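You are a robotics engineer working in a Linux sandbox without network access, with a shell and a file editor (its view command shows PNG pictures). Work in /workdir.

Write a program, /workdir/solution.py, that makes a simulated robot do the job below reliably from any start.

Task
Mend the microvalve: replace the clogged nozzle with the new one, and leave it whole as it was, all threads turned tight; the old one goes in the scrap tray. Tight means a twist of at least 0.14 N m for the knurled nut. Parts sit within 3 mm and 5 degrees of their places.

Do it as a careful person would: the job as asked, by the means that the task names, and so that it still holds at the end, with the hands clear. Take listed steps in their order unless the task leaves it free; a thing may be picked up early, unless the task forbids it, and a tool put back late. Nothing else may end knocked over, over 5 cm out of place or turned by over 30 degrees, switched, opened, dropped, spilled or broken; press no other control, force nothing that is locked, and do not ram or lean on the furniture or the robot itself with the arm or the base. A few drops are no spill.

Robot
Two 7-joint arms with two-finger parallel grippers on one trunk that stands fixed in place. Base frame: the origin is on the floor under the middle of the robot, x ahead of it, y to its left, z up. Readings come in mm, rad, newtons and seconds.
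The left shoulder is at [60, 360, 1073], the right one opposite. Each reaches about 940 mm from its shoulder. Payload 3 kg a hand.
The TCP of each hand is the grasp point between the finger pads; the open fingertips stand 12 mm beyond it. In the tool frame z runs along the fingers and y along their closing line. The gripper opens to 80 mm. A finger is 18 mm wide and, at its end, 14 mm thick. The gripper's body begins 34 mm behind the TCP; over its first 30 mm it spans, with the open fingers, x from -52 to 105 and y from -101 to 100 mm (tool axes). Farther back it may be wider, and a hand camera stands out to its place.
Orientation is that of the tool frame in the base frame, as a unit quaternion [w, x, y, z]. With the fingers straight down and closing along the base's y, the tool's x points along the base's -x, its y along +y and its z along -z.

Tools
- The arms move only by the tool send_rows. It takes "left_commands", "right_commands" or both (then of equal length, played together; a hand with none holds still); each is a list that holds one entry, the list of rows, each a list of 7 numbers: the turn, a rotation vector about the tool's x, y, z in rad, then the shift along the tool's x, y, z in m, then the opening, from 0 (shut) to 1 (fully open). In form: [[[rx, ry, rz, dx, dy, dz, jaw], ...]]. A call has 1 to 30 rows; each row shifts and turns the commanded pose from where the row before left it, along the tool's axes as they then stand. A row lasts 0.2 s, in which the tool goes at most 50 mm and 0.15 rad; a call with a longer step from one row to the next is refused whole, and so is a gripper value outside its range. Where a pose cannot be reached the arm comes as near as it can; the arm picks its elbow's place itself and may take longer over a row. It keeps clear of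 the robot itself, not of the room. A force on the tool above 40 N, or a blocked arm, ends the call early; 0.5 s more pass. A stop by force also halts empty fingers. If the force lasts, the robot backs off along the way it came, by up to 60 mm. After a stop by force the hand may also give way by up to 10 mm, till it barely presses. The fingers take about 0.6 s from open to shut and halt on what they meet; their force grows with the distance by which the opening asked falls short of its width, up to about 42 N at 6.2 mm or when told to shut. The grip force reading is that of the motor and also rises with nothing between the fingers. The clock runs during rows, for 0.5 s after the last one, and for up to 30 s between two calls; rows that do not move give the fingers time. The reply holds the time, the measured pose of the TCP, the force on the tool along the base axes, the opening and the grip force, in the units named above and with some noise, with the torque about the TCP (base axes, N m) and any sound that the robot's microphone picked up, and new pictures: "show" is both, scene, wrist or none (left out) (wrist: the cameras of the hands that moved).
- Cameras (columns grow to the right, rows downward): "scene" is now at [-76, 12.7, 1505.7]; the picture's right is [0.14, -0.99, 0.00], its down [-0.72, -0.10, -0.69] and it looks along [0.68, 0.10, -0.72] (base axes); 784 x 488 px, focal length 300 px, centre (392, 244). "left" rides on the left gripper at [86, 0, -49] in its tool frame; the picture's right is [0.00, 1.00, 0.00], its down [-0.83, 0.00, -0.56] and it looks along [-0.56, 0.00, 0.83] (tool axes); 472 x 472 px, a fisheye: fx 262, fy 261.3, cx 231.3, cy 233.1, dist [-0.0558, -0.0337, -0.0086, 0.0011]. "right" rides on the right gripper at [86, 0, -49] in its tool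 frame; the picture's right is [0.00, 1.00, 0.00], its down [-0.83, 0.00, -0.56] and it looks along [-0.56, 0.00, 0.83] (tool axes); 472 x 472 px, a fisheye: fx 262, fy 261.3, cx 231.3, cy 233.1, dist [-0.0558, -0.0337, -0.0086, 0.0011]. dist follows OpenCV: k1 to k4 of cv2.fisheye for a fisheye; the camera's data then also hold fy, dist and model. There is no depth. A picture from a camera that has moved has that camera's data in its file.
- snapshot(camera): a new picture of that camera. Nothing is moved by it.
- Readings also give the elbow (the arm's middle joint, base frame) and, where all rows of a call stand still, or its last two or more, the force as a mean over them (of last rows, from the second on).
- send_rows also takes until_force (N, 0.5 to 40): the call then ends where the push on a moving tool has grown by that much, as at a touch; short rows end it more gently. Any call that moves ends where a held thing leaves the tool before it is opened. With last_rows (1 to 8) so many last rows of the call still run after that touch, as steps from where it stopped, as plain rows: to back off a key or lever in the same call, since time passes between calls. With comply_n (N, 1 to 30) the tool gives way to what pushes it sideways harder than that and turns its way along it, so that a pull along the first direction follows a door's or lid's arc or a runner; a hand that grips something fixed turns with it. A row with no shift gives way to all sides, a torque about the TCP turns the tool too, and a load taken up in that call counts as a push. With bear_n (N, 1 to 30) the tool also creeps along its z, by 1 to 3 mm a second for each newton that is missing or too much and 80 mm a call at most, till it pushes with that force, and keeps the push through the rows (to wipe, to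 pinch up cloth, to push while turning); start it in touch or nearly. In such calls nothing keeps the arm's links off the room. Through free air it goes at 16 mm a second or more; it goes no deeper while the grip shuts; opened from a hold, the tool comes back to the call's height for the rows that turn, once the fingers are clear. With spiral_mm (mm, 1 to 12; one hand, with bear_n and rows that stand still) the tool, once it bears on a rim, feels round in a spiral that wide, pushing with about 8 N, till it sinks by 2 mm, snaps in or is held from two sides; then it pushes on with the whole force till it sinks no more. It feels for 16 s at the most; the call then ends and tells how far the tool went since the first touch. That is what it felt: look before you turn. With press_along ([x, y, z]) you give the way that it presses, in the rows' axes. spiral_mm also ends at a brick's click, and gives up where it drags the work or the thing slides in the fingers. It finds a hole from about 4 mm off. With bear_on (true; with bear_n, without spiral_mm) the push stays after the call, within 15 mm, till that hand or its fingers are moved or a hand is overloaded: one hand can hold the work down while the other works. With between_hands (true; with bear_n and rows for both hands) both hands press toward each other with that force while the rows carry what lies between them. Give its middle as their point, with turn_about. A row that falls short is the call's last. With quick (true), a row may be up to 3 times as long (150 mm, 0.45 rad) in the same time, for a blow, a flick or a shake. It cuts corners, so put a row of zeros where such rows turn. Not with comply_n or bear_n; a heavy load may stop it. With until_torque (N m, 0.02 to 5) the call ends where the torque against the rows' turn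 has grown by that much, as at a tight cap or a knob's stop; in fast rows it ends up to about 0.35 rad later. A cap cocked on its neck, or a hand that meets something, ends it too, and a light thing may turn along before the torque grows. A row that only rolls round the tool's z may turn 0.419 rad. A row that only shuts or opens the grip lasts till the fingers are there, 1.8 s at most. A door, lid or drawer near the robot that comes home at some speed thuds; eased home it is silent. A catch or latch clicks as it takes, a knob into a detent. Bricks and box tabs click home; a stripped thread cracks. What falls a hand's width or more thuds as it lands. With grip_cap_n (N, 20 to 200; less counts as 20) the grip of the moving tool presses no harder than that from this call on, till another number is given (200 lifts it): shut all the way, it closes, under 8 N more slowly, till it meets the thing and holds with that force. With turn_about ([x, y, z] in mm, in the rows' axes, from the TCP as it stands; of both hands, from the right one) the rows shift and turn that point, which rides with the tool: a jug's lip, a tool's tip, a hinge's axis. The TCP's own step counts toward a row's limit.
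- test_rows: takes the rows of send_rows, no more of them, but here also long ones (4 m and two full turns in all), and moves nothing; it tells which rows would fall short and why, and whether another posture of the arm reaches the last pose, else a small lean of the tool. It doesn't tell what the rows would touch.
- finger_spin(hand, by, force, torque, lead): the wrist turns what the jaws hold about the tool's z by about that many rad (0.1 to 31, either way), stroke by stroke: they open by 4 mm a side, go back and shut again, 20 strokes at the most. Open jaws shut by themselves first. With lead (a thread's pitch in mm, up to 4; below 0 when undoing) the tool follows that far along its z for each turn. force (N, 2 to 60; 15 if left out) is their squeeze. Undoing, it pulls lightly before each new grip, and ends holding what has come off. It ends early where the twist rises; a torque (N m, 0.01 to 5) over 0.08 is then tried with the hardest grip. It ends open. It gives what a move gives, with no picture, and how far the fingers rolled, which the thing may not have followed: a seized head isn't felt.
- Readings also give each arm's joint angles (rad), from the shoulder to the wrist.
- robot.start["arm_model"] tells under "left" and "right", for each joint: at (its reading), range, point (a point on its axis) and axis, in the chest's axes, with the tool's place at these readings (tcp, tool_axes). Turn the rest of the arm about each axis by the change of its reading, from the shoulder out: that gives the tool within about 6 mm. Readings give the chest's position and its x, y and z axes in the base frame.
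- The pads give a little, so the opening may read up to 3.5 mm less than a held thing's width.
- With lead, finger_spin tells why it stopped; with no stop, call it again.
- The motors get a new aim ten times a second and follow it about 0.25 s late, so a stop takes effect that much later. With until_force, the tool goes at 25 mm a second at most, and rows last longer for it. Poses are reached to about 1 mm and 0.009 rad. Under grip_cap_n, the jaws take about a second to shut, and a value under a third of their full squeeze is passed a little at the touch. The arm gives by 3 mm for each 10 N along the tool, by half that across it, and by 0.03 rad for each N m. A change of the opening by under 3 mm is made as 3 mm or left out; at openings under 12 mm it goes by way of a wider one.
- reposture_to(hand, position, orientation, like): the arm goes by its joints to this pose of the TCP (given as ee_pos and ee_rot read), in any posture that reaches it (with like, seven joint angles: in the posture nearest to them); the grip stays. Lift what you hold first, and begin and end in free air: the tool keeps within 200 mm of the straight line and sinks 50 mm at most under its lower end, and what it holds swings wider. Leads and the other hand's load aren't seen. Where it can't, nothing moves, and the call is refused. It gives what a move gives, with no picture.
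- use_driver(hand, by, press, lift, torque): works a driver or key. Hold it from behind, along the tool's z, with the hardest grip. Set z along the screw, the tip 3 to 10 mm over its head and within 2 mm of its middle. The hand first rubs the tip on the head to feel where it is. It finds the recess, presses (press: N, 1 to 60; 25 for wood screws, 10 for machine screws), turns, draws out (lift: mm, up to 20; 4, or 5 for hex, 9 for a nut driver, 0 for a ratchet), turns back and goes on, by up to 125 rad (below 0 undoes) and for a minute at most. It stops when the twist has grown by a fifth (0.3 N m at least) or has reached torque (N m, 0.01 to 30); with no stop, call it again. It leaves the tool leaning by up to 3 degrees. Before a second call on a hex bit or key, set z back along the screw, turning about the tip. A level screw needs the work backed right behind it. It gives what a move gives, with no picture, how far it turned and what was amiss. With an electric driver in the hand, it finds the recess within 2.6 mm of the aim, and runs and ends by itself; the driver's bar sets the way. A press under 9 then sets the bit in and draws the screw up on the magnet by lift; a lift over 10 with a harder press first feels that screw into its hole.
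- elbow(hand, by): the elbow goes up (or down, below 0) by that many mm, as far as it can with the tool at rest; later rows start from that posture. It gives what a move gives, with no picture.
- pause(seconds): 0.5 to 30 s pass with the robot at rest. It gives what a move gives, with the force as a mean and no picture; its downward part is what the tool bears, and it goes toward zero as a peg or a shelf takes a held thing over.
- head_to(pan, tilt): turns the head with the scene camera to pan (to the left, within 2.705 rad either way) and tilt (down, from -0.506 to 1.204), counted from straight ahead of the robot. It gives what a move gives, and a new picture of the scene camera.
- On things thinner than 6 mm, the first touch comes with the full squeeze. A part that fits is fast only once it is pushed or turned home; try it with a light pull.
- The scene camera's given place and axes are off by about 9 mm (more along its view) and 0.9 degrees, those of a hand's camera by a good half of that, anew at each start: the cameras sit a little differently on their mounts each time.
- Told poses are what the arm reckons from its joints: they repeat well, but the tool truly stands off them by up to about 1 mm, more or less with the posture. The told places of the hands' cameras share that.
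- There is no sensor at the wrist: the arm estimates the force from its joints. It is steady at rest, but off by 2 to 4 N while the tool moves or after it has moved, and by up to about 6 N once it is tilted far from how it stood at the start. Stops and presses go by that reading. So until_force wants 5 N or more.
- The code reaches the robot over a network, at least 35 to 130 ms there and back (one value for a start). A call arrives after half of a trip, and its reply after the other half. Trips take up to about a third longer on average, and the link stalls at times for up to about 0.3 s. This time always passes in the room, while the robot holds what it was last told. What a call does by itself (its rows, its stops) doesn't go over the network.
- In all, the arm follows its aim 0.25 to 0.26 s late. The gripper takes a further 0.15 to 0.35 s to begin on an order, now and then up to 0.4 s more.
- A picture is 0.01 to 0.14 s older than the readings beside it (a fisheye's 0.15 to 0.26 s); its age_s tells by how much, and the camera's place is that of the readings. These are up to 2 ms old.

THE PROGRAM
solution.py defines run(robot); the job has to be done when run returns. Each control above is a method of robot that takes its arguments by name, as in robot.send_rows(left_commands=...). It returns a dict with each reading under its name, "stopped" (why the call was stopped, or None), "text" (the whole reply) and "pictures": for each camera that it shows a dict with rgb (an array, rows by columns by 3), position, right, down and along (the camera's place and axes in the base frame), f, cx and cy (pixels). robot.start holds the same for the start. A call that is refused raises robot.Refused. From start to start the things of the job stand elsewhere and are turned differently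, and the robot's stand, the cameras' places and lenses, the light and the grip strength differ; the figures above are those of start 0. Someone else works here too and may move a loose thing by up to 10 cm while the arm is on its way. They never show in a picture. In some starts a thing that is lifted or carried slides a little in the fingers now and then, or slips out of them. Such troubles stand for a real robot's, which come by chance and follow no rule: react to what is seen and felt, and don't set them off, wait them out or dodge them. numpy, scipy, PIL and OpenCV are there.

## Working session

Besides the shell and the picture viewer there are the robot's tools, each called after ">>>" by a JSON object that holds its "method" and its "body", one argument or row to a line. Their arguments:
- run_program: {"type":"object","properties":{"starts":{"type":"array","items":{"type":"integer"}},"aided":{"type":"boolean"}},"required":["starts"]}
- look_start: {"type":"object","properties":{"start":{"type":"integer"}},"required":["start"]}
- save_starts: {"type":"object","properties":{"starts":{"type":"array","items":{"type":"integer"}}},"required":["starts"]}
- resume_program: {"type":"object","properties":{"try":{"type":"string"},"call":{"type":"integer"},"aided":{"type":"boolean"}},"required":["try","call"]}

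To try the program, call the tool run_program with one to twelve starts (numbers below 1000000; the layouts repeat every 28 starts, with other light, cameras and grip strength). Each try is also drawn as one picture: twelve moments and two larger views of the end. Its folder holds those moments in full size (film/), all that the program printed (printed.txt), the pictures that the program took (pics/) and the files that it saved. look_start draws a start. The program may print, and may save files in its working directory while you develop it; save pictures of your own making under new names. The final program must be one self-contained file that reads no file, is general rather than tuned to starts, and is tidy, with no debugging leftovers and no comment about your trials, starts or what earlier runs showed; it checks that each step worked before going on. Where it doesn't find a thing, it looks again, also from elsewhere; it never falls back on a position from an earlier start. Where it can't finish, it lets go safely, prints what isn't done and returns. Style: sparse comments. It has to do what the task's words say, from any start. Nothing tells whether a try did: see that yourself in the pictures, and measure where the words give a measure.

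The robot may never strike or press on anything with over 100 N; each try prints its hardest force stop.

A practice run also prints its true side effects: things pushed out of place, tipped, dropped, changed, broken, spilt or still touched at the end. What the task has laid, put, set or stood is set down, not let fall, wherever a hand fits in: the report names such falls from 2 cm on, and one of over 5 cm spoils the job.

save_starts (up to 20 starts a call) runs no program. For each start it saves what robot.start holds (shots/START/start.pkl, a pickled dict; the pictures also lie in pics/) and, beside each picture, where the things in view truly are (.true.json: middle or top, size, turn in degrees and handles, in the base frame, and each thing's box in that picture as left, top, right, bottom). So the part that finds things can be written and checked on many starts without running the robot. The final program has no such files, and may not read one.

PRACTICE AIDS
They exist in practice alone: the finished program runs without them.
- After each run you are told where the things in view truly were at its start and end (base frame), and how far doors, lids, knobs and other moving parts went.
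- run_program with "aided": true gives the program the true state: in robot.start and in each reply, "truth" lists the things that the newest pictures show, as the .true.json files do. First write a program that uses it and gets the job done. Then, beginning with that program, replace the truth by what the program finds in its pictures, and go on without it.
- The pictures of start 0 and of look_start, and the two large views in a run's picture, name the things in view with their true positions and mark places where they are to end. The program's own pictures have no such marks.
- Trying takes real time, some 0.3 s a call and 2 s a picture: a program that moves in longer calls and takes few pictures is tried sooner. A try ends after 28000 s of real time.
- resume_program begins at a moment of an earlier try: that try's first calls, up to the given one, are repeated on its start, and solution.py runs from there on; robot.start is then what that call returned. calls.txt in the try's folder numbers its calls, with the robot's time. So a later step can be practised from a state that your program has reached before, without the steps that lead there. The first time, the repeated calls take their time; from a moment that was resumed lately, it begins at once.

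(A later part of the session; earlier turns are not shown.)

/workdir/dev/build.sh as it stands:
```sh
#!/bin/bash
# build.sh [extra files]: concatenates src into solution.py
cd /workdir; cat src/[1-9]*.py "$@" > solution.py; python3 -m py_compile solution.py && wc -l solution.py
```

```bash
cd /workdir; cat src/70_handling.py
```

```text
GRASP_PITCHES, PLACE_PITCHES = np.arange(-50, 31, 5), np.arange(-70, 31, 5)
REGRIP, ODD_GRASP, OTHER_ARM = 80.0, 22.0, 68.0  # planning costs
Grasp = namedtuple('Grasp', 'tool opening grip hold')


def stances(part, holds):
    """For each hold, the cost of setting the part down at each pitch of the hand; it grows with every regrip."""
    shape, axes = part.shape, np.array([hand_axes(0, pitch) for pitch in PLACE_PITCHES])
    up = axes[:, 2] @ holds[:, :3, :3]
    costs = [REGRIP * regrips + 0.7 * lean + 150 * (lean > tolerance)
             for side, tolerance, regrips in shape.rests for lean in [angle_between(up, side)]]
    height = -(up @ shape.corners.T).min(-1) - holds[:, :3, 3] @ axes[:, 2].T
    drop = np.maximum(0, reach_under(axes) + 0.6 - height)
    return (np.min(costs, 0) + np.abs(PLACE_PITCHES) / 4 + 8 * drop + 200 * (drop > 4)) * (1 + len(part.regrips))


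def tools_about(points, heading, floor):
    """Tool poses with that heading all about the points, and their pitches."""
    ahead, centre = turn(Z * heading) @ X, points.mean(0) * [1, 1, 0]
    length = np.abs((points - centre) @ ahead).max() + 6
    tools, pitches = [], []
    for pitch in GRASP_PITCHES:
        axes = hand_axes(heading, pitch)
        lowest = floor + 1 + reach_under(axes)
        for along, z in itertools.product(np.linspace(-length, length, 9),
                                          np.linspace(lowest, max(lowest, points[:, 2].max() + 10), 7)):
            tools.append(pose(centre + along * ahead + z * Z, axes))
            pitches.append(pitch)
    return np.array(tools), np.array(pitches)


def on_pads(points, holds):
    """How deep each point of a thing held so lies within the pads' outline."""
    x, _, z = np.moveaxis(points @ holds[:, :3, :3].transpose(0, 2, 1) + holds[:, None, :3, 3], -1, 0)
    return np.min([9 - np.abs(x), FINGERTIP - z, z + 10], 0)


def likeness(tools, others, within=0.25):
    """For each tool pose, how many of the others are turned about the same way."""
    return sum(np.abs(tools[:, :3, :3] - other[:3, :3]).max((1, 2)) < within for other in others)


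class Handler(Finder):
    """Picking up and setting down loose things."""

    def fitting_grasps(self, part):
        """Grasps of an upright part with which it can go onto the valve."""
        shape = part.shape
        if angle_between(part.T[:3, 2], Z) < 5:
            upright = pose(part.middle, swing(part.T[:3, 2], Z) @ part.T[:3, :3])
            holds = [shape.hold @ pose(R=turn(Z * a)) for a in range(0, 360, min(shape.symmetry, 180))]
            holds = np.array([hold for hold in holds if self.seat_pose(part, hold) is not None]).reshape(-1, 4, 4)
            width = shape.grips[0].width
            yield shape.grips[0], width, np.zeros(len(holds)), upright @ inv(holds), holds

    def other_grasps(self, part):
        """Grasps of a part as it lies, by grip and heading, with the cost of setting it down after them."""
        shape, R = part.shape, part.T[:3, :3]
        for grip in shape.grips:
            point = apply(part.T, grip.points.mean(0))
            base = bearing(R @ grip.axes[0]) if grip.axes else bearing(R[:, 0 if abs(R[2, 2]) > 0.95 else 2])
            for heading in base + np.arange(0, 360, 15):
                across = turn(Z * heading) @ Y
                axis = R @ grip.axes[0] if grip.axes else unit(across - R[:, 2] * (across @ R[:, 2]))
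                axis = axis * np.sign(axis @ across)
                miss = angle_between(axis, across)
                if miss > grip.slack:
                    continue
                settled = pose(point, swing(axis, across)) @ pose(part.middle - point, R)
                tools, pitches = tools_about(apply(settled, grip.points), heading, self.floor_under(point))
                holds = inv(tools) @ settled
                bite = np.sort(on_pads(grip.points, holds))[:, -3]
                keep = (bite > 2) & (on_pads(grip.avoid, holds).max(1, initial=-9) < -1.5)
                if keep.any():
                    costs = (ODD_GRASP + miss / 2 + np.abs(pitches) / 3 + 3 * np.maximum(0, 6 - bite)
                             + np.linalg.norm(holds[:, :3, 3], axis=1) / 6 + 4 * shape.grips.index(grip))[keep]
                    width = 2 * np.abs((apply(part.T, shape.corners) - point) @ across).max()
                    yield grip, width, costs + stances(part, holds[keep]).min(1), tools[keep], holds[keep]

    def choose_grasp(self, part, favourite, failed=()):
        """The least cost, with its arm and grasp, shunning the tool poses that failed."""
        obstacles, best = self.obstacles(part), (np.inf, None, None)
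        for family in (self.fitting_grasps, self.other_grasps):
            for (grip, width, costs, tools, holds), arm, spare in itertools.product(family(part), self.arms, (14, 7)):
                leeway = np.minimum(arm.leeway(tools), arm.leeway(shifted(tools, Z * HOVER)))
                costs = costs + 14 - spare + np.maximum(0, 15 - leeway) + np.abs(arm.roll(tools) + 30) / 40
                costs += OTHER_ARM * (arm is not favourite) + self.crowding(arm, tools)
                costs += 25 * likeness(tools, failed)
                keep = np.flatnonzero((leeway > 0) & (costs < best[0]))
                if len(keep) and width + spare <= FULL_OPENING:
                    hand = PALM + fingers(width + spare)
                    gaps = np.array([hand.clearance(shifted(tools[keep], Z * z), obstacles, 7)
                                     for z in (0, 5, 18, HOVER)])
                    clear = (gaps.min(0) > 0.9) & (PALM.clearance(tools[keep], part.boxes, 7) > 5)
                    costs = np.where(clear, costs[keep] + 9 * np.maximum(0, 6 - gaps[1:].min(0)), np.inf)
                    if costs.min() < best[0]:
                        i = keep[costs.argmin()]
                        best = costs.min(), arm, Grasp(tools[i], width + spare, grip, holds[i])
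            if best[0] < ODD_GRASP:
                break
        return best

    def grasp_cost(self, part, T, taker):
        """What it would cost to pick the part up from that pose."""
        was, part.T = part.T, T
        cost = self.choose_grasp(part, taker)[0]
        part.T = was
        return min(cost, 8 * REGRIP)

    def seat_pose(self, part, hold):
        """The tool pose that puts the part, held so, in its place on the valve."""
        arm, shape = self.main, part.shape
        if shape is NUT:
            R = hand_axes(self.work_heading(arm)[0])
            return pose(apply(self.bench, part.seat[:3, 3]) - R @ hold[:3, 3], R)
        seat = self.bench @ part.seat
        tools = np.array([seat @ pose(R=turn(Z * a)) @ inv(hold) for a in range(0, 360, shape.symmetry)])
        room = (PALM + fingers(shape.grips[0].width + 8)).clearance(shifted(tools, Z * 4), VALVE.at(self.bench))
        costs = np.where((arm.leeway(tools) > 0) & (room > 2), np.abs(arm.roll(tools) + 30), np.inf)
        return tools[costs.argmin()] if np.isfinite(costs.min()) else None

    def square_on(self, arm):
        """Whether the jaws are flat on the faces by which the load is fitted."""
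        return arm.grip is arm.load.shape.grips[0] and arm.gap < arm.grip.width + 0.7

    def ready(self, arm):
        """Whether the arm holds its load so that it can go onto the valve."""
        shape = arm.load.shape
        return (arm is self.main and self.square_on(arm) and angle_between(arm.hold[:3, 2], -Z) < 4
                and np.linalg.norm((arm.hold - shape.hold)[:3, 3]) < 6
                and self.seat_pose(arm.load, arm.hold) is not None)

    def above(self, part, tool, spare):
        """The tool pose raised till the fingertips are that far over the part."""
        top = apply(part.T, part.shape.corners)[:, 2].max()
        return shifted(tool, Z * (top + spare + reach_under(tool) - tool[2, 3]))

    def hover(self, part, tool):
        return max(shifted(tool, Z * HOVER), self.above(part, tool, 10), key=lambda T: T[2, 3])

    def take(self, arm, part, grasp):
        """From above the part: goes down and shuts the jaws on it."""
        tool = grasp.tool
        arm.go(self.above(part, tool, 5), exact=True)
        blocked = all(arm.feel(tool, force) and arm.T[2, 3] > tool[2, 3] + 2 for force in (7, 9))
        if blocked or not (arm.go(tool) and arm.grasp(grasp.grip)):
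            arm.jaws(grasp.opening)
            arm.go(self.hover(part, tool))
            return False
        arm.load, arm.grip, arm.hold = part, grasp.grip, inv(arm.T) @ tool @ grasp.hold
        arm.hold[1, 3] = grasp.hold[1, 3]
        if part.shape.flats and self.square_on(arm):
            arm.hold = arm.hold @ pose(R=turn(Z * wrap(bearing(arm.hold[1]), part.shape.symmetry)))
        return True

    def lift(self, arm, height):
        """Raises the load; lets go of it if it sticks."""
        part, start = arm.load, arm.aim
        was = start @ arm.hold
        if arm.play(arm.line(start, shifted(start, Z * height), 8)) or not self.carrying(arm):
            return self.carrying(arm)
        arm.go(start)
        self.let_go(arm)
        part.T = was
        return False

    def carrying(self, arm):
        """Whether the load is still in the jaws, be it by a thinner place; if not, it is taken to lie under them."""
        part = arm.load
        if part and not arm.holds(arm.grip):
            arm.jaws(0.0)
            arm.grip, arm.hold = next(filter(arm.holds, part.shape.grips), None), shifted(arm.hold, Z * 8)
            if arm.grip is None:
                part.T = arm.T @ arm.hold
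                part.T[2, 3] = self.level + part.shape.top
                part.lost, part.tumbled, part.fitted, arm.load = True, True, False, None
        return arm.load is not None

    def drags(self, part):
        """Strokes of the shut fingers on a part's top that bring it to open ground: cost, arm, first and last pose."""
        obstacles, uprights, hand = self.obstacles(part), self.uprights(part), PALM + fingers(0)
        top = part.middle + Z * (100 - part.boxes.hit(part.middle + Z * 100, -Z[None])[0])
        turns = [hand_axes(*angles) for angles in itertools.product(range(0, 360, 15), range(-40, 31, 10))]
        tips = [R @ [-9 * np.sign(R[2, 0].round(3)), 0, FINGERTIP] for R in turns]
        starts = np.array([pose(top - tip, R) for R, tip in zip(turns, tips)])
        starts = starts[np.min([hand.clearance(shifted(starts, Z * z), uprights, 6) for z in (-1, 20, HOVER)], 0) > 2]
        raised = shifted(part.T, Z * max(2, self.floor_under(part.middle) + 1 - part.boxes.corners()[:, 2].min()))
        for way, length in itertools.product(ring(1, 0, 16), (30, 60, 90) if len(starts) else ()):
            goal, steps = part.middle + length * way, np.arange(10, length + 1, 10)[:, None] * way
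            track = shifted([raised] * len(steps), steps)
            if not self.on_bench(goal + 30 * way) or part.shape.boxes.clearance(track, obstacles).min() < 0:
                continue
            ends = shifted(starts, way * length)
            gaps = np.min([hand.clearance(tools, uprights, 6) for tools in ((starts + ends) / 2, ends)], 0)
            for arm in self.arms:
                costs = 30 * (1 + starts[:, 2, 2]) + self.crowding(arm, starts)
                costs -= gaps + min(uprights.distance(goal)[0], 110)
                costs += OTHER_ARM * (arm is not self.main) + max(0, arm.stretch_to(goal) - STRETCH + 30)
                costs[(gaps < 1) | (np.minimum(arm.leeway(starts), arm.leeway(ends)) < 2)] = np.inf
                if np.isfinite(costs.min()):
                    yield costs.min(), arm, starts[costs.argmin()], ends[costs.argmin()]

    def drag_free(self, part):
        """Slides a part from where the jaws don't get round it to where they do."""
        drags = [(cost + self.grasp_cost(part, shifted(part.T, (end - start)[:3, 3]), self.main), arm, start, end)
                 for cost, arm, start, end in sorted(self.drags(part), key=lambda drag: drag[0])[:16]]
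        for _, arm, start, end in sorted(drags, key=lambda drag: drag[0]):
            self.use(arm).opening = 0.0
            stops = self.way(arm, self.above(part, start, 10), start, end)
            if stops and arm.go(*stops):
                if arm.feel(shifted(start, -Z * 8)):
                    arm.play(arm.line(arm.aim, shifted(arm.aim, (end - start)[:3, 3]), 5), bear_n=7)
                    part.T = shifted(part.T, (arm.T - start)[:3, 3] * [1, 1, 0])
                arm.go(shifted(arm.aim, Z * HOVER))
                return

    def pick_up(self, part, favourite=None):
        """Returns the arm that holds the part."""
        failed = []
        for _ in range(9):
            for arm in self.arms:
                if arm.load is part and self.carrying(arm):
                    return self.use(arm)
            if part.lost:
                self.locate(part)
            _, arm, grasp = self.choose_grasp(part, favourite or self.main, failed)
            if arm is None:
                self.drag_free(part)
                part.lost = True
                continue
            part.lost = not arm.calibrated
            self.use(arm).opening = grasp.opening
            if part.lost:
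                continue
            planned, stops = part.T, self.way(arm, self.hover(part, grasp.tool), grasp.tool)
            if not stops:
                failed.append(grasp.tool)
                continue
            if arm.go(*stops) and self.in_place(part, arm):
                grasp = grasp._replace(tool=part.T @ inv(planned) @ grasp.tool)
                if self.take(arm, part, grasp) and self.lift(arm, 24):
                    return arm
                failed += [] if part.lost else [grasp.tool]
            part.lost = True
        raise Trouble(f'the {part.name} could not be picked up')

    def in_place(self, part, arm):
        """Checks the part's place from where the hand is, unless it is hidden from there."""
        view = arm.view()
        sight = part.middle + ring(6, 0, 6) - view.eye
        hidden = self.uprights(part).hit(view.eye, unit(sight)) < np.linalg.norm(sight, axis=1) - 5
        return self.confirm(part, view) or hidden.any()

    def check_hold(self, arm):
        """Measures how the load has slid in the jaws, if the picture shows it well."""
        view, part, expected = arm.view(), arm.load, arm.T @ arm.hold
        x, y, z = arm.T[:3, :3].T
        if part.shape is NUT:
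            match, found = fit_nut([view], [expected], np.arange(-1, 8, 0.25)[:, None] * z)
            arm.hold = inv(arm.T) @ found if match > 0.25 else arm.hold
            return
        blob = self.patch_at(part, view, expected[:3, 3])
        rim = () if blob is None else self.rim(part.shape, view, blob, about=expected)
        if rim and len(rim[1]) >= 12:
            freedom = [[*x, 0, 0, 0], [*y * 0.5, 0, 0, 0], [*z * 3, 0, 0, 0], [0, 0, 0, *y * 2]]
            found, match = fit_pose(part.shape.pieces, expected, [rim], freedom)
            if match > 0.5:
                arm.hold = inv(arm.T) @ shifted(found, -y * ((found - expected)[:3, 3] @ y))

    def free_spots(self, arm, taker):
        """Places on the bare bench for the arm's load, with costs; the taker must get there too."""
        shape, spots, from_valve = arm.load.shape, apply(self.bench, PARKING), np.linalg.norm(PARKING, axis=1)
        room = self.room(spots, arm.load) - shape.radius
        costs = 1.5 * np.maximum(0, 40 - room) + from_valve / 10 + np.maximum(0, 120 - from_valve)
        costs += np.maximum(0, -150 - PARKING[:, 1]) / 2 + np.maximum(0, TRUNK + 90 - spots[:, 0])
        for other, apart in ((self.new, 90 + shape.radius * 1.5), (self.hood, 100)):
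            if other is not arm.load and other.T is not None and not other.fitted:
                costs += np.maximum(0, apart - np.linalg.norm((spots - other.middle)[:, :2], axis=1))
        for other in {arm, taker}:
            costs += 2 * np.maximum(0, other.stretch_to(spots + Z * 15) - STRETCH + 40)
        keep = np.argsort(np.where(room > 8, costs, np.inf))[:min(120, np.sum(room > 8))]
        return costs[keep], spots[keep]

    def placings(self, arm, extras, spots):
        """Tool poses that set the load down on one of the spots, cheap ones first but varied, with their costs."""
        shape = arm.load.shape
        stance = stances(arm.load, arm.hold[None])[0]
        costs, tools = [], []
        for i, heading in itertools.product(np.argsort(stance)[:6], bearing(self.bench[:3, 0]) + np.arange(0, 360, 15)):
            R = hand_axes(heading, PLACE_PITCHES[i])
            held = pose(R=R) @ arm.hold
            height = max(reach_under(R) + 0.6, shape.below(held[:3, :3]) - held[2, 3])
            costs.append(stance[i] + extras)
            tools.append(shifted(np.tile(pose([*-held[:2, 3], height], R), (len(spots), 1, 1)), spots))
        costs, tools = np.concatenate(costs), np.concatenate(tools)
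        leeway = np.minimum(arm.leeway(tools), arm.leeway(shifted(tools, Z * HOVER)))
        costs += np.maximum(0, 20 - leeway) + np.abs(arm.roll(tools) - arm.roll(arm.aim)) / 12
        costs += 2 * self.crowding(arm, tools) + 60 * likeness(tools, arm.stopped_at + arm.load.regrips[-2:])
        order = np.argsort(np.where(leeway > 2, costs, np.inf))[:min(5000, np.sum(leeway > 2))]
        hand, tools = PALM + fingers(arm.gap + 15), tools[order]
        costs = costs[order] + 3 * (14 - hand.clearance(shifted(tools, Z * 6), self.uprights(arm.load), 14))
        ranks = np.where(hand.clearance(tools, self.obstacles(arm.load), 4) < 0.3, np.inf, costs)
        for _ in range(min(10, np.isfinite(ranks).sum())):
            i = ranks.argmin()
            if self.way(arm, shifted(tools[i], Z * 25), tools[i]):
                yield costs[i], tools[i]
            ranks += 15 * likeness(tools, [tools[i]], 0.6)
            ranks += 10 * (np.linalg.norm(tools[:, :3, 3] - tools[i, :3, 3], axis=1) < 50)

    def settled(self, part, T):
        """The pose to which the part tips and sinks from T."""
        R = T[:3, :3]
        side = max((rest[0] for rest in part.shape.rests), key=lambda up: up @ R[2])
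        R = swing(R @ side, Z) @ R
        return pose([*T[:2, 3], self.floor_under(T[:3, 3]) + part.shape.below(R)], R)

    def let_go(self, arm):
        part = arm.load
        part.T, arm.load = arm.T @ arm.hold, None
        arm.jaws(max(arm.gap, arm.grip.width) + (8 if part.fitted else 14))
        arm.go(self.hover(part, arm.aim))

    def set_down(self, arm, tool):
        """Lowers the load till it touches and lets go. False if it was lost on the way."""
        part = arm.load
        if self.travel(arm, shifted(tool, Z * 25)):
            for force in (6, 9):
                if not arm.feel(shifted(tool, -Z * 8), force) or arm.T[2, 3] < tool[2, 3] + 3:
                    break
        elif self.carrying(arm):
            arm.stopped_at.append(tool)
            arm.go(shifted(arm.aim, Z * 30))
            return False
        if not self.carrying(arm):
            return False
        regripped = not self.ready(arm)
        part.regrips += [tool] * regripped
        self.let_go(arm)
        part.T = self.settled(part, part.T)
        part.lost = regripped or not self.in_place(part, arm)
        return True

    def put_aside(self, arm, taker=None):
        """Sets the load down where the taker gets a good hold of it next."""
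        part, taker, best = arm.load, taker or self.main, (np.inf, None)
        for cost, tool in self.placings(arm, *self.free_spots(arm, taker)):
            further = self.grasp_cost(part, self.settled(part, tool @ arm.hold), taker)
            best = min(best, (cost + further, tool), key=lambda b: b[0])
            if further < ODD_GRASP:
                break
        if best[1] is None:
            raise Trouble(f'there is no room to set the {part.name} down')
        return self.set_down(arm, best[1])

    def park(self, part):
        """Sets a part down out of the way, or sees that it has fallen where it does no harm."""
        for _ in range(5):
            if part.lost:
                self.locate(part)
                corners = apply(inv(self.bench) @ part.T, part.shape.corners)
                off_valve = corners[:, 2].max() < 60 or np.linalg.norm(corners[:, :2], axis=1).min() > 150
                if off_valve and self.tray.boxes.distance(part.middle)[0] > part.shape.radius:
                    return
            if self.put_aside(self.pick_up(part)) and not part.lost:
                return
        raise Trouble(f'the {part.name} could not be set aside')
```

```bash
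cd /workdir; cat src/80_job.py; cat dev/trace.py; cat dev/odd.sh
```

```text
# ---------------------------------------------------------------- the job

SWEEP = 52.0
STROKE_LEAD = THREAD_PITCH * 2 * SWEEP / 360
RUNNING_GRIP, HARDEST_PUSH, TIGHT = 30.0, 34.0, 0.18  # N, N, N m


class Job(Handler):
    def seated_grasp(self, part, heading=None):
        """The fitting grasp of a part that sits on the valve."""
        shape, grip = part.shape, part.shape.grips[0]
        heading = self.work_heading(self.main)[0] + shape.flats if heading is None else heading
        tool = pose(part.middle + Z * shape.hold[2, 3], hand_axes(heading))
        return Grasp(tool, grip.width + 12, grip, inv(tool) @ part.T)

    def take_off(self, part):
        """Lifts a part off the valve and leaves it in the main hand, unless it slips out."""
        arm = self.use(self.main)
        for _ in range(4):
            seat, grasp = part.T, self.seated_grasp(part)
            arm.opening = grasp.opening
            self.travel(arm, self.hover(part, grasp.tool))
            if self.take(arm, part, grasp) and self.lift(arm, part.shape.entry + 10):
                part.fitted = False
                return
            if part.lost:
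                arm.jaws(grasp.opening)
                part.T = seat
                if not self.seated(part):
                    return
        raise Trouble(f'the {part.name} does not come off')

    def seated(self, part):
        """Whether the pictures show the part in its place on the valve."""
        seat = part.T = self.bench @ part.seat
        if not self.confirm(part, self.main.view()):
            self.locate(part)
        part.fitted = np.linalg.norm(part.middle - seat[:3, 3]) < 3.5 and angle_between(part.T[:3, 2], Z) < 8
        part.T, part.lost = seat if part.fitted else part.T, False
        return part.fitted

    def stroke(self, arm, point, way, cap):
        """Opens, swings back, grips and turns the nut; way 1 undoes it. Ends holding."""
        middle, wide = self.work_heading(arm)[0], NUT.grips[0].width + 7
        start, end = middle - way * SWEEP, middle + way * SWEEP
        now = middle + wrap(bearing(-arm.aim[:3, 0]) - middle)
        headings = np.linspace(now, start, 2 + int(abs(now - start) / 21.5))[1:]
        back = [pose(arm.aim[:3, 3], hand_axes(h)) for h in headings]
        back += [pose(point, hand_axes(start))] * 2
        forth = [pose(point, hand_axes(h)) for h in np.linspace(start, end, 6)]
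        forth += [shifted(forth[-1], Z * way * STROKE_LEAD)] * 2
        done = arm.play([arm.aim] + back + forth, [wide] * (1 + len(back)) + [0.0] * len(forth), grip_cap_n=cap)
        return done and arm.holds(NUT.grips[0])

    def spin(self, arm, nut, way, height, count, cap):
        """Strokes from that height over the nut's seat. Returns the height reached, or None if the jaws find no nut."""
        misses, seat = 0, apply(self.bench, nut.seat[:3, 3])
        while count > 0 and misses < 3:
            if self.stroke(arm, nut.middle + Z * (NUT.hold[2, 3] + height), way, cap):
                across = arm.T[:3, 1] * [1, 1, 0]
                offset = nut.middle - seat + 0.5 * across * (across @ (arm.T - arm.aim)[:3, 3])
                nut.T = pose(seat + np.clip(offset, -2, 2))
                height = float(np.clip(height + way * STROKE_LEAD, 0, THREAD_LENGTH))
                count -= 1
            else:
                misses += 1
        return height if count == 0 else None

    def reach_nut(self, arm, nut, height):
        """Brings the open jaws round a nut at that height on its stud. False if something is in their way."""
        tool = shifted(self.seated_grasp(nut).tool, Z * height)
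        arm.opening = NUT.grips[0].width + 10
        self.travel(arm, shifted(tool, Z * 25))
        arm.go(shifted(tool, Z * 15), exact=True)
        if all(arm.feel(tool, force) and arm.T[2, 3] > tool[2, 3] + 3 for force in (7, 9)):
            arm.go(shifted(tool, Z * 25))
            return False
        return True

    def unscrew(self, nut, height=0.0):
        """Leaves the nut in the main hand, unless it slips out and falls off its stud."""
        arm, grip = self.use(self.main), NUT.grips[0]
        if not self.reach_nut(arm, nut, height):
            raise Trouble('the fingers do not get round a nut')
        count = int((THREAD_LENGTH - height) / STROKE_LEAD) + 2
        for _ in range(10):
            reached, count = self.spin(arm, nut, 1, height, count, HARDEST_GRIP), 2
            if reached is None:
                break
            height, tool, seat = reached, arm.aim, nut.T
            arm.load, arm.grip, arm.hold = nut, grip, NUT.hold
            if not arm.feel(shifted(tool, Z * 5), 7) and arm.T[2, 3] > tool[2, 3] + 3.5 and self.lift(arm, 15):
                nut.fitted = False
                return
            if self.carrying(arm):
                arm.load = None
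                arm.go(tool)
                continue
            nut.T = seat
            if not (self.reach_nut(arm, nut, height) and arm.grasp(grip)):
                break
            nut.fitted, nut.lost = True, False
        else:
            raise Trouble('a nut does not come off')
        self.leave_stud(arm, nut)

    def leave_stud(self, arm, nut):
        """Backs away from a stud on which the jaws found no nut."""
        arm.jaws(NUT.grips[0].width + 7)
        arm.go(shifted(arm.aim, Z * 25))
        nut.T = pose([*nut.middle[:2], self.level + NUT.top])
        nut.fitted, nut.lost = False, True

    def on_stud(self, nut):
        """Feels whether a nut that was lost right over its stud has dropped back onto it."""
        seat = self.bench @ nut.seat
        if np.linalg.norm((nut.T - seat)[:2, 3]) > 25:
            return False
        arm, nut.T = self.use(self.main), seat
        found = self.reach_nut(arm, nut, THREAD_LENGTH) and arm.grasp(NUT.grips[0])
        self.leave_stud(arm, nut)
        if found:
            nut.T, nut.lost = shifted(seat, Z * THREAD_LENGTH), False
        return found

    def locate(self, part):
        if not (part.shape is NUT and self.on_stud(part)):
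            super().locate(part)

    def resists(self, arm, nut):
        """Whether the wrist feels the full twist when the hardest grip tries to turn the nut on."""
        headings = self.work_heading(arm)[0] + np.arange(SWEEP, -SWEEP, -5)
        start, *turning = (self.seated_grasp(nut, heading).tool for heading in headings)
        arm.jaws(NUT.grips[0].width + 7)
        if not (arm.go(start) and arm.grasp(NUT.grips[0])):
            return False
        return not arm.play(turning, until_torque=TIGHT) and 'torque' in arm.reply['stopped']

    def screw_on(self, nut):
        """Runs down a nut that rests on its stud, and checks its twist and its height."""
        arm, height = self.main, THREAD_LENGTH
        arm.load, nut.T = None, self.bench @ nut.seat
        for _ in range(3):
            if (self.spin(arm, nut, -1, height, int(height / STROKE_LEAD) + 2, RUNNING_GRIP) is None
                    or self.spin(arm, nut, -1, 0, 4, HARDEST_GRIP) is None):
                self.leave_stud(arm, nut)
                return False
            tight = any(self.resists(arm, nut) for _ in range(3))
            arm.jaws(NUT.grips[0].width + 7)
            arm.go(shifted(arm.aim, Z * 22))
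            top = self.touch_top(arm, nut.middle + Z * NUT.top, self.work_heading(arm)[0])
            if top is None:
                raise Trouble('a nut is not felt on its stud')
            height = float(np.clip(top - nut.middle[2] - NUT.top, 0, THREAD_LENGTH))
            if tight and height < 1.2:
                return True
            if not self.reach_nut(arm, nut, height):
                break
        self.unscrew(nut, height)
        return False

    def fasten(self, nut):
        for _ in range(3):
            self.put_on(nut)
            if self.screw_on(nut):
                return
        raise Trouble('a nut does not run down its stud')

    def insert(self, arm):
        """Lowers the load into its place, feeling round for it if it lands on the rim."""
        shape, tool = arm.load.shape, self.seat_pose(arm.load, arm.hold)
        home = {NUT: THREAD_LENGTH + 2.5, HOOD: 5.0}.get(shape, 2.5)
        arm.go(shifted(tool, Z * (shape.entry + 5)), exact=True)
        for force, search in ((6, False), (9, False), (6, True), (9, False), (6, True)):
            if search:
                arm.play([arm.aim] * 3, bear_n=8, spiral_mm=4)
            arm.feel(pose([*arm.aim[:2, 3], tool[2, 3] - 3], tool[:3, :3]), force)
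            if not self.carrying(arm):
                return False
            if arm.T[2, 3] < tool[2, 3] + home:
                return True
        self.lift(arm, shape.entry + 10)
        return False

    def put_on(self, part):
        """Fetches a part and brings it to its place on the valve; ends holding it there."""
        rise = Z * (part.shape.entry + 18)
        for _ in range(14):
            arm = self.pick_up(part)
            if self.ready(arm) and self.travel(arm, shifted(self.seat_pose(part, arm.hold), rise)):
                self.check_hold(arm)
                if self.carrying(arm) and self.ready(arm) and self.insert(arm):
                    part.fitted = True
                    return
            if self.carrying(arm):
                self.put_aside(arm)
        raise Trouble(f'the {part.name} does not go into its place')

    def lay_in(self, part):
        for _ in range(3):
            self.put_on(part)
            self.let_go(self.main)
            if self.seated(part):
                return
        raise Trouble(f'the {part.name} does not stay in its place')

    def press(self, arm):
        """Pushes straight down from a touch, harder step by step, till something snaps."""
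        start, rest = arm.aim, arm.force
        for _ in range(12):
            push = arm.force - rest
            if 'snap' in arm.sounds or np.linalg.norm(arm.force) > HARDEST_PUSH:
                break
            if not arm.play([shifted(arm.aim, [*push[:2] / 10, -2.0 if push[2] < 25 else -1.2])] * 3):
                break
        arm.play(arm.line(arm.aim, pose([*arm.T[:2, 3], start[2, 3] - 1], start[:3, :3]), 5))

    def snap_on_hood(self):
        arm, hood = self.main, self.hood
        arm.sounds = ''
        self.put_on(hood)
        self.press(arm)
        self.let_go(arm)
        hood.T = self.bench @ hood.seat
        middle = hood.middle + Z * HOOD.top
        for _ in range(3):
            top = self.touch_top(arm, middle, self.work_heading(arm)[0])
            if top is None or top > middle[2] + 5:
                break
            if top < middle[2] + (1.2 if 'snap' in arm.sounds else 0.6):
                return
            arm.sounds = ''
            arm.feel(shifted(arm.aim, -Z * 30))
            self.press(arm)
        raise Trouble('the hood has not snapped home')

    def in_tray(self):
        """Looks whether the clogged nozzle lies in the scrap tray."""
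        if self.old.lost:
            self.locate(self.old)
        local = np.abs(apply(inv(self.tray.T), self.old.middle))
        return local[0] < 50 and local[1] < 40 and local[2] < 15

    def scrap(self):
        """Takes the clogged nozzle to the tray, by way of the bench if it has to change hands."""
        favourite = self.main
        for _ in range(10):
            if not self.held(self.old) and self.in_tray():
                return
            arm = self.pick_up(self.old, favourite)
            spots = lattice((-25, 0, 25), (-15, 0, 15), [-7])
            _, tool = next(self.placings(arm, np.linalg.norm(spots, axis=1) / 4, apply(self.tray.T, spots)), (0, None))
            if tool is None:
                favourite = next(other for other in self.arms if other is not arm)
                self.put_aside(arm, favourite)
            elif self.travel(arm, shifted(tool, Z * 75)):
                if self.confirm(self.tray, arm.view()):
                    self.set_down(arm, tool)
                else:
                    self.locate(self.tray)
            self.carrying(arm)
        raise Trouble('the clogged nozzle is not in the scrap tray')

    def check_scrap(self):
        if not self.still_there(self.old):
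            self.old.lost = True
            self.locate(self.tray)
            self.scrap()

    def steps(self):
        yield 'find the things', self.survey
        yield 'take the hood off', lambda: (self.take_off(self.hood), self.park(self.hood))
        for which, nut in zip(('first', 'second'), self.nuts):
            yield f'take the {which} nut off', lambda nut=nut: (self.unscrew(nut), self.park(nut))
        yield 'take the heater plate off', lambda: (self.take_off(self.plate), self.park(self.plate))
        yield 'scrap the clogged nozzle', lambda: (self.take_off(self.old), self.scrap())
        yield 'seat the new nozzle', lambda: self.lay_in(self.new)
        yield 'put the heater plate back', lambda: self.lay_in(self.plate)
        for which, nut in zip(('second', 'first'), self.nuts[::-1]):
            yield f'screw the {which} nut on tight', lambda nut=nut: self.fasten(nut)
        yield 'snap the hood on', self.snap_on_hood
        yield 'check the scrap tray', self.check_scrap

    def clear_hands(self):
        for arm in self.arms:
            try:
                if self.bench is not None and self.carrying(arm):
                    self.put_aside(arm)
                arm.jaws(max(arm.gap, 40.0))
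                self.withdraw(arm)
            except Exception as trouble:
                print(f'The {arm.side} hand is not clear: {trouble}.')


def run(robot):
    job = Job(robot)
    steps = list(job.steps())
    for done, (_, step) in enumerate(steps):
        try:
            step()
        except Exception as trouble:
            print(f'Stopped: {trouble}. Not done:', ', '.join(name for name, _ in steps[done:]))
            break
    job.clear_hands()


# ---- development tracing
import pickle, time, traceback, functools
np.set_printoptions(precision=1, suppress=True, linewidth=200)
DEV = dict(n=0, job=None, truth={}, log=open('trace.txt', 'w'), t=0, depth=0)
def say(*a):
    print('%5.0f' % DEV['t'], ' ' * DEV['depth'], *a, file=DEV['log'], flush=True)
def fmt(v):
    J = DEV['job']
    if isinstance(v, Part): return v.name
    if isinstance(v, Arm): return v.side[0].upper()
    if isinstance(v, View): return 'v%d' % getattr(v, 'n', -1)
    if isinstance(v, Grip): return 'grip%.0f' % v.width
    if isinstance(v, np.ndarray) and v.shape == (4, 4):
        T = inv(J.bench) @ v if J.bench is not None else v
        if T[2, 2] < -0.5: return '<%s h%.0f p%.0f>' % (T[:3, 3], bearing(-T[:3, 0]), np.degrees(np.arcsin(-T[2, 0])))
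        return '<%s y%.0f t%.0f@%.0f>' % (T[:3, 3], bearing(T[:3, 0]), angle_between(T[:3, 2], Z), bearing(T[:3, 2]))
    if isinstance(v, np.ndarray) and v.shape == (3,): return str(apply(inv(J.bench), v) if J.bench is not None else v)
    if isinstance(v, Grasp): return '%s open%.0f %s hold%s' % (fmt(v.tool), v.opening, fmt(v.grip), v.hold[:3, 3])
    if isinstance(v, (list, tuple)): return '(' + ','.join(fmt(x) for x in v[:5]) + ')'
    if isinstance(v, (float, np.floating)): return '%.1f' % v
    return str(v)[:30]
TRUE = {'new nozzle': 'nozzle', 'hood': 'nozzle hood', 'nut': 'knurled nut'}
def versus(name, T):
    c = [t for t in DEV['truth'] if t['name'] == TRUE.get(name, name) and 'centre' in t]
    if T is None or not c: return ''
    t = min(c, key=lambda t: np.linalg.norm(T[:3, 3] - t['centre']))
    return ' err%s dyaw%.0f truetilt%d' % (T[:3, 3] - t['centre'], wrap(bearing(T[:3, 0]) - t['yaw'], 60), t['tilt'])
def traced(cls, name, extra=None, args=True):
    f = getattr(cls, name)
    @functools.wraps(f)
    def g(self, *a, **k):
        outer = extra == 'outer'
        if outer: say('>', name, *map(fmt, a)); DEV['depth'] += 1
        try: r = f(self, *a, **k)
        finally:
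            if outer: DEV['depth'] -= 1
        if not outer: say(name, *(map(fmt, a) if args else ()), '->', fmt(r), extra(self, a, r) if extra else '')
        return r
    setattr(cls, name, g)
def state(A): return '%s j%.0f gap%.1f f%s %s %s' % (fmt(A.T), A.twist, A.gap, A.force, (A.reply['stopped'] or '')[:50], A.reply.get('heard', ''))
_read = Arm.read
def read(self, reply):
    _read(self, reply); self.torque = np.array(reply[self.side + '_wrist_torque']); DEV['t'] = reply['time']
    if reply.get('heard'): say('HEARD', reply['heard'])
    key = ''.join(c for c in str(reply.get('stopped')) if not c.isdigit()).replace('left', '').replace('right', '')
    if reply.get('stopped') and key not in DEV.setdefault('keys', set()): DEV['keys'].add(key); say('TEXT', reply['stopped'])
Arm.read = read
_play = Arm.play
def play(self, poses, openings=None, **k):
    r = _play(self, poses, openings, **k)
    if 'bear_n' in k: say('BEAR', state(self), [l for l in self.reply['text'].split('\n') if not l.startswith(('left_', 'right_', 'chest', 'head', 'time'))])
    elif not r and 'until_force' not in k and 'until_torque' not in k: say('STOP', state(self))
    elif len(poses) == 3 and poses[0] is poses[2] and self.load is DEV['job'].hood: say('push', state(self))
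    return r
Arm.play = play
def view(self):
    r = self.robot.snapshot(camera=self.side); DEV['truth'] = r.get('truth') or []
    v = View(r['pictures'][self.side], self, fingers(self.gap).at(self.T)); v.n = DEV['n'] = DEV['n'] + 1; J = DEV['job']
    pickle.dump(dict(v.lens, side=self.side, tool=self.T, gap=self.gap, mount=self.mount, truth=DEV['truth'], bench=J.bench, hold=self.hold,
                     load=self.load and J.parts.index(self.load), parts=[p.T for p in J.parts], leaflet=(J.leaflet.T, J.leaflet.half)), open('v%03d.pkl' % v.n, 'wb'))
    return v
Arm.view = view
for n in 'take_off unscrew screw_on put_on scrap snap_on_hood put_aside locate calibrate drag_free clear_hands insert press'.split(): traced(Job, n, 'outer')
traced(Arm, 'feel', lambda A, a, r: state(A)); traced(Arm, 'grasp', lambda A, a, r: state(A))
traced(Job, 'stroke', lambda J, a, r: '%s gap%.1f f%s tz%.2f' % (fmt(a[0].T), a[0].gap, a[0].force, a[0].torque[2]), False)
traced(Job, 'look', lambda J, a, r: fmt(a[0].T) + (' NOTE no look' if r is None else ''), False)
traced(Job, 'confirm', lambda J, a, r: fmt(a[0].T) + versus(a[0].name, a[0].T))
traced(Job, 'measure', lambda J, a, r: ' m%.2f' % r[0] + versus(a[0].name, r[1]))
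traced(Job, 'check_hold', lambda J, a, r: 'v%d hold %s tilt %.1f' % (DEV['n'], a[0].hold[:3, 3], np.degrees(np.arcsin(a[0].hold[0, 2]))) + (versus(a[0].load.name, a[0].T @ a[0].hold) if a[0].load else ' LOST'))
traced(Job, 'adjust_mount', lambda J, a, r: 'mount %s %s hood %s' % (a[0].mount[:3, 3], Rotation.from_matrix(a[0].mount[:3, :3]).as_rotvec(degrees=True).round(2).tolist(), J.hood.T[:3, 3]) + versus('hood', J.hood.T), False)
traced(Job, 'measure_leaflet', lambda J, a, r: '%s %s' % ([fmt(T) for T in J.leaflet.T], J.leaflet.half))
traced(Arm, 'untwist', lambda A, a, r: 'NOTE twist %.0f' % A.twist); traced(Job, 'withdraw', 'outer'); traced(Job, 'touch_top'); traced(Job, 'darkest'); traced(Job, 'merit'); traced(Job, 'resists', lambda J, a, r: state(a[0]) + str(a[0].reply['stopped'])[50:]); traced(Job, 'seated'); traced(Job, 'in_tray'); traced(Job, 'choose_grasp', None, False); traced(Job, 'set_down', 'outer'); traced(Job, 'find_valve', lambda J, a, r: str(J.bench[:3, 3]) + versus('hood', J.hood.T))
_reaches = Arm.reaches
def reaches(self, stops):
    r = _reaches(self, stops)
    if not r: say('NOTE unreachable', fmt(self), fmt(stops[-1]))
    return r
Arm.reaches = reaches
_steps = Job.steps
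def steps(self):
    def logged(f):
        def g():
            try: f()
            except Exception: say('NOTE', traceback.format_exc()); raise
        return g
    return [(n, logged(f)) for n, f in _steps(self)]
Job.steps = steps
_init = Job.__init__
def init(self, robot): DEV['job'] = self; _init(self, robot)
Job.__init__ = init
_run = run
def run(robot):
    t = time.time()
    try: _run(robot)
    except Exception:
        say(traceback.format_exc()); print(traceback.format_exc()[-700:])
    print('real %.0f s, %d pictures' % (time.time() - t, DEV['n']))
#!/bin/bash
# odd.sh run start... : unusual lines of the traces
r=$1; shift
for s in "$@"; do echo "== $s"; grep -E "STOP|BEAR|LOST|(confirm|seated|resists|grasp|stroke|measure|twist|adjust_mount|choose_placing).*-> (False|None)|> locate|NOTE" runs/${r}_start$s/trace.txt | sed -e 's/stopped in row \([0-9]*\) ([a-z]* hand): /r\1 /g' -e 's/\["[a-z]* joints allow[^"]*", //' -e 's/  */ /g' | cut -c1-${W:-170} | head -${N:-30}; done
```

```bash
cd /workdir; dev/build.sh dev/trace.py; grep -c '.\{121,\}' src/*.py
```

```text
1997 solution.py
src/10_geometry.py:0
src/20_vision.py:0
src/30_things.py:0
src/40_arm.py:0
src/50_cell.py:0
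src/60_finding.py:0
src/70_handling.py:0
src/80_job.py:0
```

>>> {"method": "run_program", "body": {
  "starts": [532,533,534,535,536,537,538,539,540,541,542,543],
  "aided": true
}}

```text
start 532: the program ran to its end; ended at 801 s after 335 calls; force stops 0; side effects: none; picture: runs/050_start532/film.png
truly, at the start (base frame, mm): nozzle middle [753.0, 30.0, 734.0], turned -81.0 degrees; nozzle hood middle [624.0, 186.0, 802.0], turned -45.0 degrees; scrap top [639.0, 12.0, 724.0], turned 57.0 degrees; leaflet middle [837.0, 326.0, 853.0], turned -47.0 degrees; scrap tray middle [639.0, 12.0, 731.0], turned 57.0 degrees
truly, at the end (base frame, mm): nozzle hood middle [624.0, 186.0, 802.0], turned -45.0 degrees; clogged nozzle middle [640.0, 12.0, 738.0], turned -60.0 degrees; scrap top [639.0, 12.0, 724.0], turned 57.0 degrees
real 1149 s, 27 pictures

start 533: the program ran to its end; ended at 867 s after 358 calls; force stops 0; side effects: none; picture: runs/050_start533/film.png
truly, at the start (base frame, mm): nozzle middle [580.0, -13.0, 728.0], turned 165.0 degrees; nozzle hood middle [660.0, 9.0, 802.0], turned -45.0 degrees; scrap top [656.0, -159.0, 724.0], turned 111.0 degrees; scrap tray middle [656.0, -159.0, 731.0], turned 111.0 degrees; leaflet middle [736.0, 216.0, 853.0], turned -45.0 degrees
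truly, at the end (base frame, mm): nozzle middle [660.0, 10.0, 800.0], turned -105.0 degrees; nozzle hood middle [660.0, 9.0, 802.0], turned -45.0 degrees; clogged nozzle middle [658.0, -161.0, 738.0], turned -60.0 degrees; scrap top [656.0, -159.0, 724.0], turned 111.0 degrees
truly, parts that move: door lever turns from 0 (shut) to 40 (open) degrees: -0 at the start, -0 to -0 on the way, -0 at the end
real 1216 s, 30 pictures

start 534: the program ran to its end; ended at 925 s after 405 calls; force stops 0; side effects: none; picture: runs/050_start534/film.png
truly, at the start (base frame, mm): nozzle middle [671.0, 99.0, 728.0], turned -103.0 degrees; nozzle hood middle [624.0, 45.0, 802.0], turned -45.0 degrees; scrap top [593.0, -126.0, 724.0], turned -8.0 degrees; scrap tray middle [593.0, -126.0, 731.0], turned -8.0 degrees; leaflet middle [830.0, 124.0, 853.0], turned -47.0 degrees
truly, at the end (base frame, mm): nozzle middle [624.0, 45.0, 800.0], turned 74.0 degrees; nozzle hood middle [624.0, 45.0, 802.0], turned -45.0 degrees; clogged nozzle middle [593.0, -126.0, 738.0], turned -59.0 degrees; scrap top [593.0, -126.0, 724.0], turned -8.0 degrees; door lever middle [573.0, 801.0, 1021.0], turned to -0.0 degrees (shut 0.0, open 40.0)
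truly, parts that move: door lever turns from 0 (shut) to 40 (open) degrees: -0 at the start, -0 to -0 on the way, -0 at the end
real 1287 s, 40 pictures

start 535: the program ran to its end; ended at 855 s after 353 calls; force stops 0; side effects: none; picture: runs/050_start535/film.png
truly, at the start (base frame, mm): nozzle middle [812.0, 137.0, 734.0], turned -149.0 degrees; nozzle hood middle [660.0, 151.0, 802.0], turned -45.0 degrees; scrap top [644.0, -12.0, 724.0], turned 12.0 degrees; scrap tray middle [644.0, -12.0, 731.0], turned 12.0 degrees
truly, at the end (base frame, mm): nozzle hood middle [660.0, 151.0, 802.0], turned -45.0 degrees; clogged nozzle middle [645.0, -13.0, 738.0], turned -60.0 degrees; scrap top [644.0, -12.0, 724.0], turned 12.0 degrees
real 1184 s, 30 pictures

start 536: the program ran to its end; ended at 852 s after 361 calls; force stops 0; side effects: none; picture: runs/050_start536/film.png
truly, at the start (base frame, mm): nozzle middle [504.0, 57.0, 737.0], turned -12.0 degrees; nozzle hood middle [624.0, 45.0, 802.0], turned -45.0 degrees; scrap top [689.0, -137.0, 724.0], turned -69.0 degrees; scrap tray middle [689.0, -137.0, 731.0], turned -69.0 degrees; leaflet middle [854.0, 140.0, 853.0], turned -44.0 degrees
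truly, at the end (base frame, mm): nozzle middle [624.0, 45.0, 800.0], turned 15.0 degrees; nozzle hood middle [624.0, 45.0, 802.0], turned -45.0 degrees; clogged nozzle middle [690.0, -140.0, 738.0], turned -60.0 degrees; scrap top [689.0, -137.0, 724.0], turned -69.0 degrees
real 1203 s, 30 pictures

start 537: the program ran to its end; ended at 789 s after 432 calls; force stops 0; side effects: none; picture: runs/050_start537/film.png
truly, at the start (base frame, mm): nozzle middle [574.0, -402.0, 734.0], turned -37.0 degrees; nozzle hood middle [473.0, -310.0, 802.0], turned -90.0 degrees; scrap top [355.0, -475.0, 724.0], turned 20.0 degrees; scrap tray middle [355.0, -475.0, 731.0], turned 20.0 degrees
truly, at the end (base frame, mm): nozzle middle [473.0, -310.0, 800.0], turned 31.0 degrees; heater plate middle [324.0, -259.0, 724.0], turned -75.0 degrees; nozzle hood middle [394.0, -331.0, 737.0], turned -91.0 degrees; knurled nut middle [424.0, -561.0, 727.0], turned 67.0 degrees; knurled nut middle [364.0, -580.0, 727.0], turned 35.0 degrees; clogged nozzle middle [356.0, -477.0, 738.0], turned -120.0 degrees; scrap top [355.0, -475.0, 724.0], turned 20.0 degrees; scrap tray middle [355.0, -475.0, 731.0], turned 20.0 degrees
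Stopped: the heater plate could not be picked up. Not done: put the heater plate back, screw the second nut on tight, screw the first nut on tight, snap the hood on, check the scrap tray
real 990 s, 42 pictures

start 538: the program ran to its end; ended at 834 s after 342 calls; force stops 0; side effects: none; picture: runs/050_start538/film.png
truly, at the start (base frame, mm): nozzle middle [797.0, -152.0, 734.0], turned -69.0 degrees; nozzle hood middle [660.0, 80.0, 802.0], turned -45.0 degrees; scrap top [662.0, -81.0, 724.0], turned -110.0 degrees; scrap tray middle [662.0, -81.0, 731.0], turned -110.0 degrees; leaflet middle [854.0, 220.0, 853.0], turned -41.0 degrees
truly, at the end (base frame, mm): nozzle middle [660.0, 80.0, 800.0], turned 15.0 degrees; nozzle hood middle [660.0, 80.0, 802.0], turned -45.0 degrees; clogged nozzle middle [664.0, -82.0, 738.0], turned -60.0 degrees; scrap top [662.0, -81.0, 724.0], turned -110.0 degrees
real 1154 s, 29 pictures

start 539: the program ran to its end; ended at 879 s after 368 calls; force stops 0; side effects: none; picture: runs/050_start539/film.png
truly, at the start (base frame, mm): nozzle middle [872.0, -193.0, 734.0], turned -121.0 degrees; nozzle hood middle [660.0, 9.0, 802.0], turned -45.0 degrees; scrap top [753.0, -179.0, 724.0], turned -32.0 degrees; leaflet middle [807.0, 242.0, 853.0], turned -61.0 degrees
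truly, at the end (base frame, mm): nozzle middle [660.0, 9.0, 800.0], turned -45.0 degrees; nozzle hood middle [660.0, 9.0, 802.0], turned -45.0 degrees; clogged nozzle middle [755.0, -181.0, 738.0], turned -60.0 degrees; scrap top [753.0, -179.0, 724.0], turned -32.0 degrees
truly, parts that move: door lever turns from 0 (shut) to 40 (open) degrees: -0 at the start, -0 to -0 on the way, -0 at the end
real 1164 s, 33 pictures

start 540: the program ran to its end; ended at 808 s after 332 calls; force stops 0; side effects: none; picture: runs/050_start540/film.png
truly, at the start (base frame, mm): nozzle middle [480.0, -137.0, 734.0], turned -73.0 degrees; nozzle hood middle [523.0, 140.0, 802.0], turned -90.0 degrees; scrap top [388.0, -61.0, 724.0], turned 168.0 degrees; leaflet middle [775.0, 112.0, 853.0], turned -96.0 degrees; scrap tray middle [388.0, -61.0, 731.0], turned 168.0 degrees
truly, at the end (base frame, mm): nozzle hood middle [523.0, 140.0, 802.0], turned -90.0 degrees; clogged nozzle middle [388.0, -62.0, 738.0], turned -120.0 degrees; scrap top [388.0, -61.0, 724.0], turned 168.0 degrees
real 1079 s, 27 pictures

start 541: the program ran to its end; ended at 847 s after 353 calls; force stops 0; side effects: none; picture: runs/050_start541/film.png
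truly, at the start (base frame, mm): nozzle middle [859.0, -46.0, 734.0], turned 27.0 degrees; nozzle hood middle [660.0, 9.0, 802.0], turned -45.0 degrees; scrap top [680.0, -170.0, 724.0], turned -168.0 degrees; leaflet middle [776.0, 251.0, 853.0], turned -31.0 degrees; scrap tray middle [680.0, -170.0, 731.0], turned -168.0 degrees
truly, at the end (base frame, mm): nozzle middle [660.0, 9.0, 800.0], turned 75.0 degrees; nozzle hood middle [660.0, 9.0, 802.0], turned -45.0 degrees; clogged nozzle middle [682.0, -171.0, 738.0], turned -60.0 degrees; scrap top [680.0, -170.0, 724.0], turned -168.0 degrees
truly, parts that move: door lever turns from 0 (shut) to 40 (open) degrees: -0 at the start, -0 to -0 on the way, -0 at the end
real 1176 s, 30 pictures

start 542: the program ran to its end; ended at 830 s after 336 calls; force stops 0; side effects: none; picture: runs/050_start542/film.png
truly, at the start (base frame, mm): nozzle middle [765.0, 91.0, 734.0], turned -83.0 degrees; nozzle hood middle [660.0, 80.0, 802.0], turned -45.0 degrees; scrap top [672.0, -97.0, 724.0], turned -34.0 degrees; leaflet middle [811.0, 313.0, 853.0], turned -52.0 degrees; scrap tray middle [672.0, -97.0, 731.0], turned -34.0 degrees
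truly, at the end (base frame, mm): nozzle hood middle [660.0, 80.0, 802.0], turned -45.0 degrees; clogged nozzle middle [673.0, -100.0, 738.0], turned -60.0 degrees; scrap top [672.0, -97.0, 724.0], turned -34.0 degrees
real 1135 s, 27 pictures

start 543: the program ran to its end; ended at 913 s after 384 calls; force stops 0; side effects: none; picture: runs/050_start543/film.png
truly, at the start (base frame, mm): nozzle middle [614.0, 147.0, 734.0], turned -167.0 degrees; nozzle hood middle [660.0, 80.0, 802.0], turned -45.0 degrees; scrap top [654.0, -65.0, 724.0], turned -23.0 degrees; scrap tray middle [654.0, -65.0, 731.0], turned -23.0 degrees; leaflet middle [873.0, 215.0, 853.0], turned -48.0 degrees
truly, at the end (base frame, mm): nozzle middle [660.0, 80.0, 800.0], turned -105.0 degrees; nozzle hood middle [660.0, 80.0, 802.0], turned -45.0 degrees; clogged nozzle middle [657.0, -64.0, 738.0], turned -75.0 degrees; scrap top [654.0, -65.0, 724.0], turned -23.0 degrees
real 1228 s, 36 pictures
```

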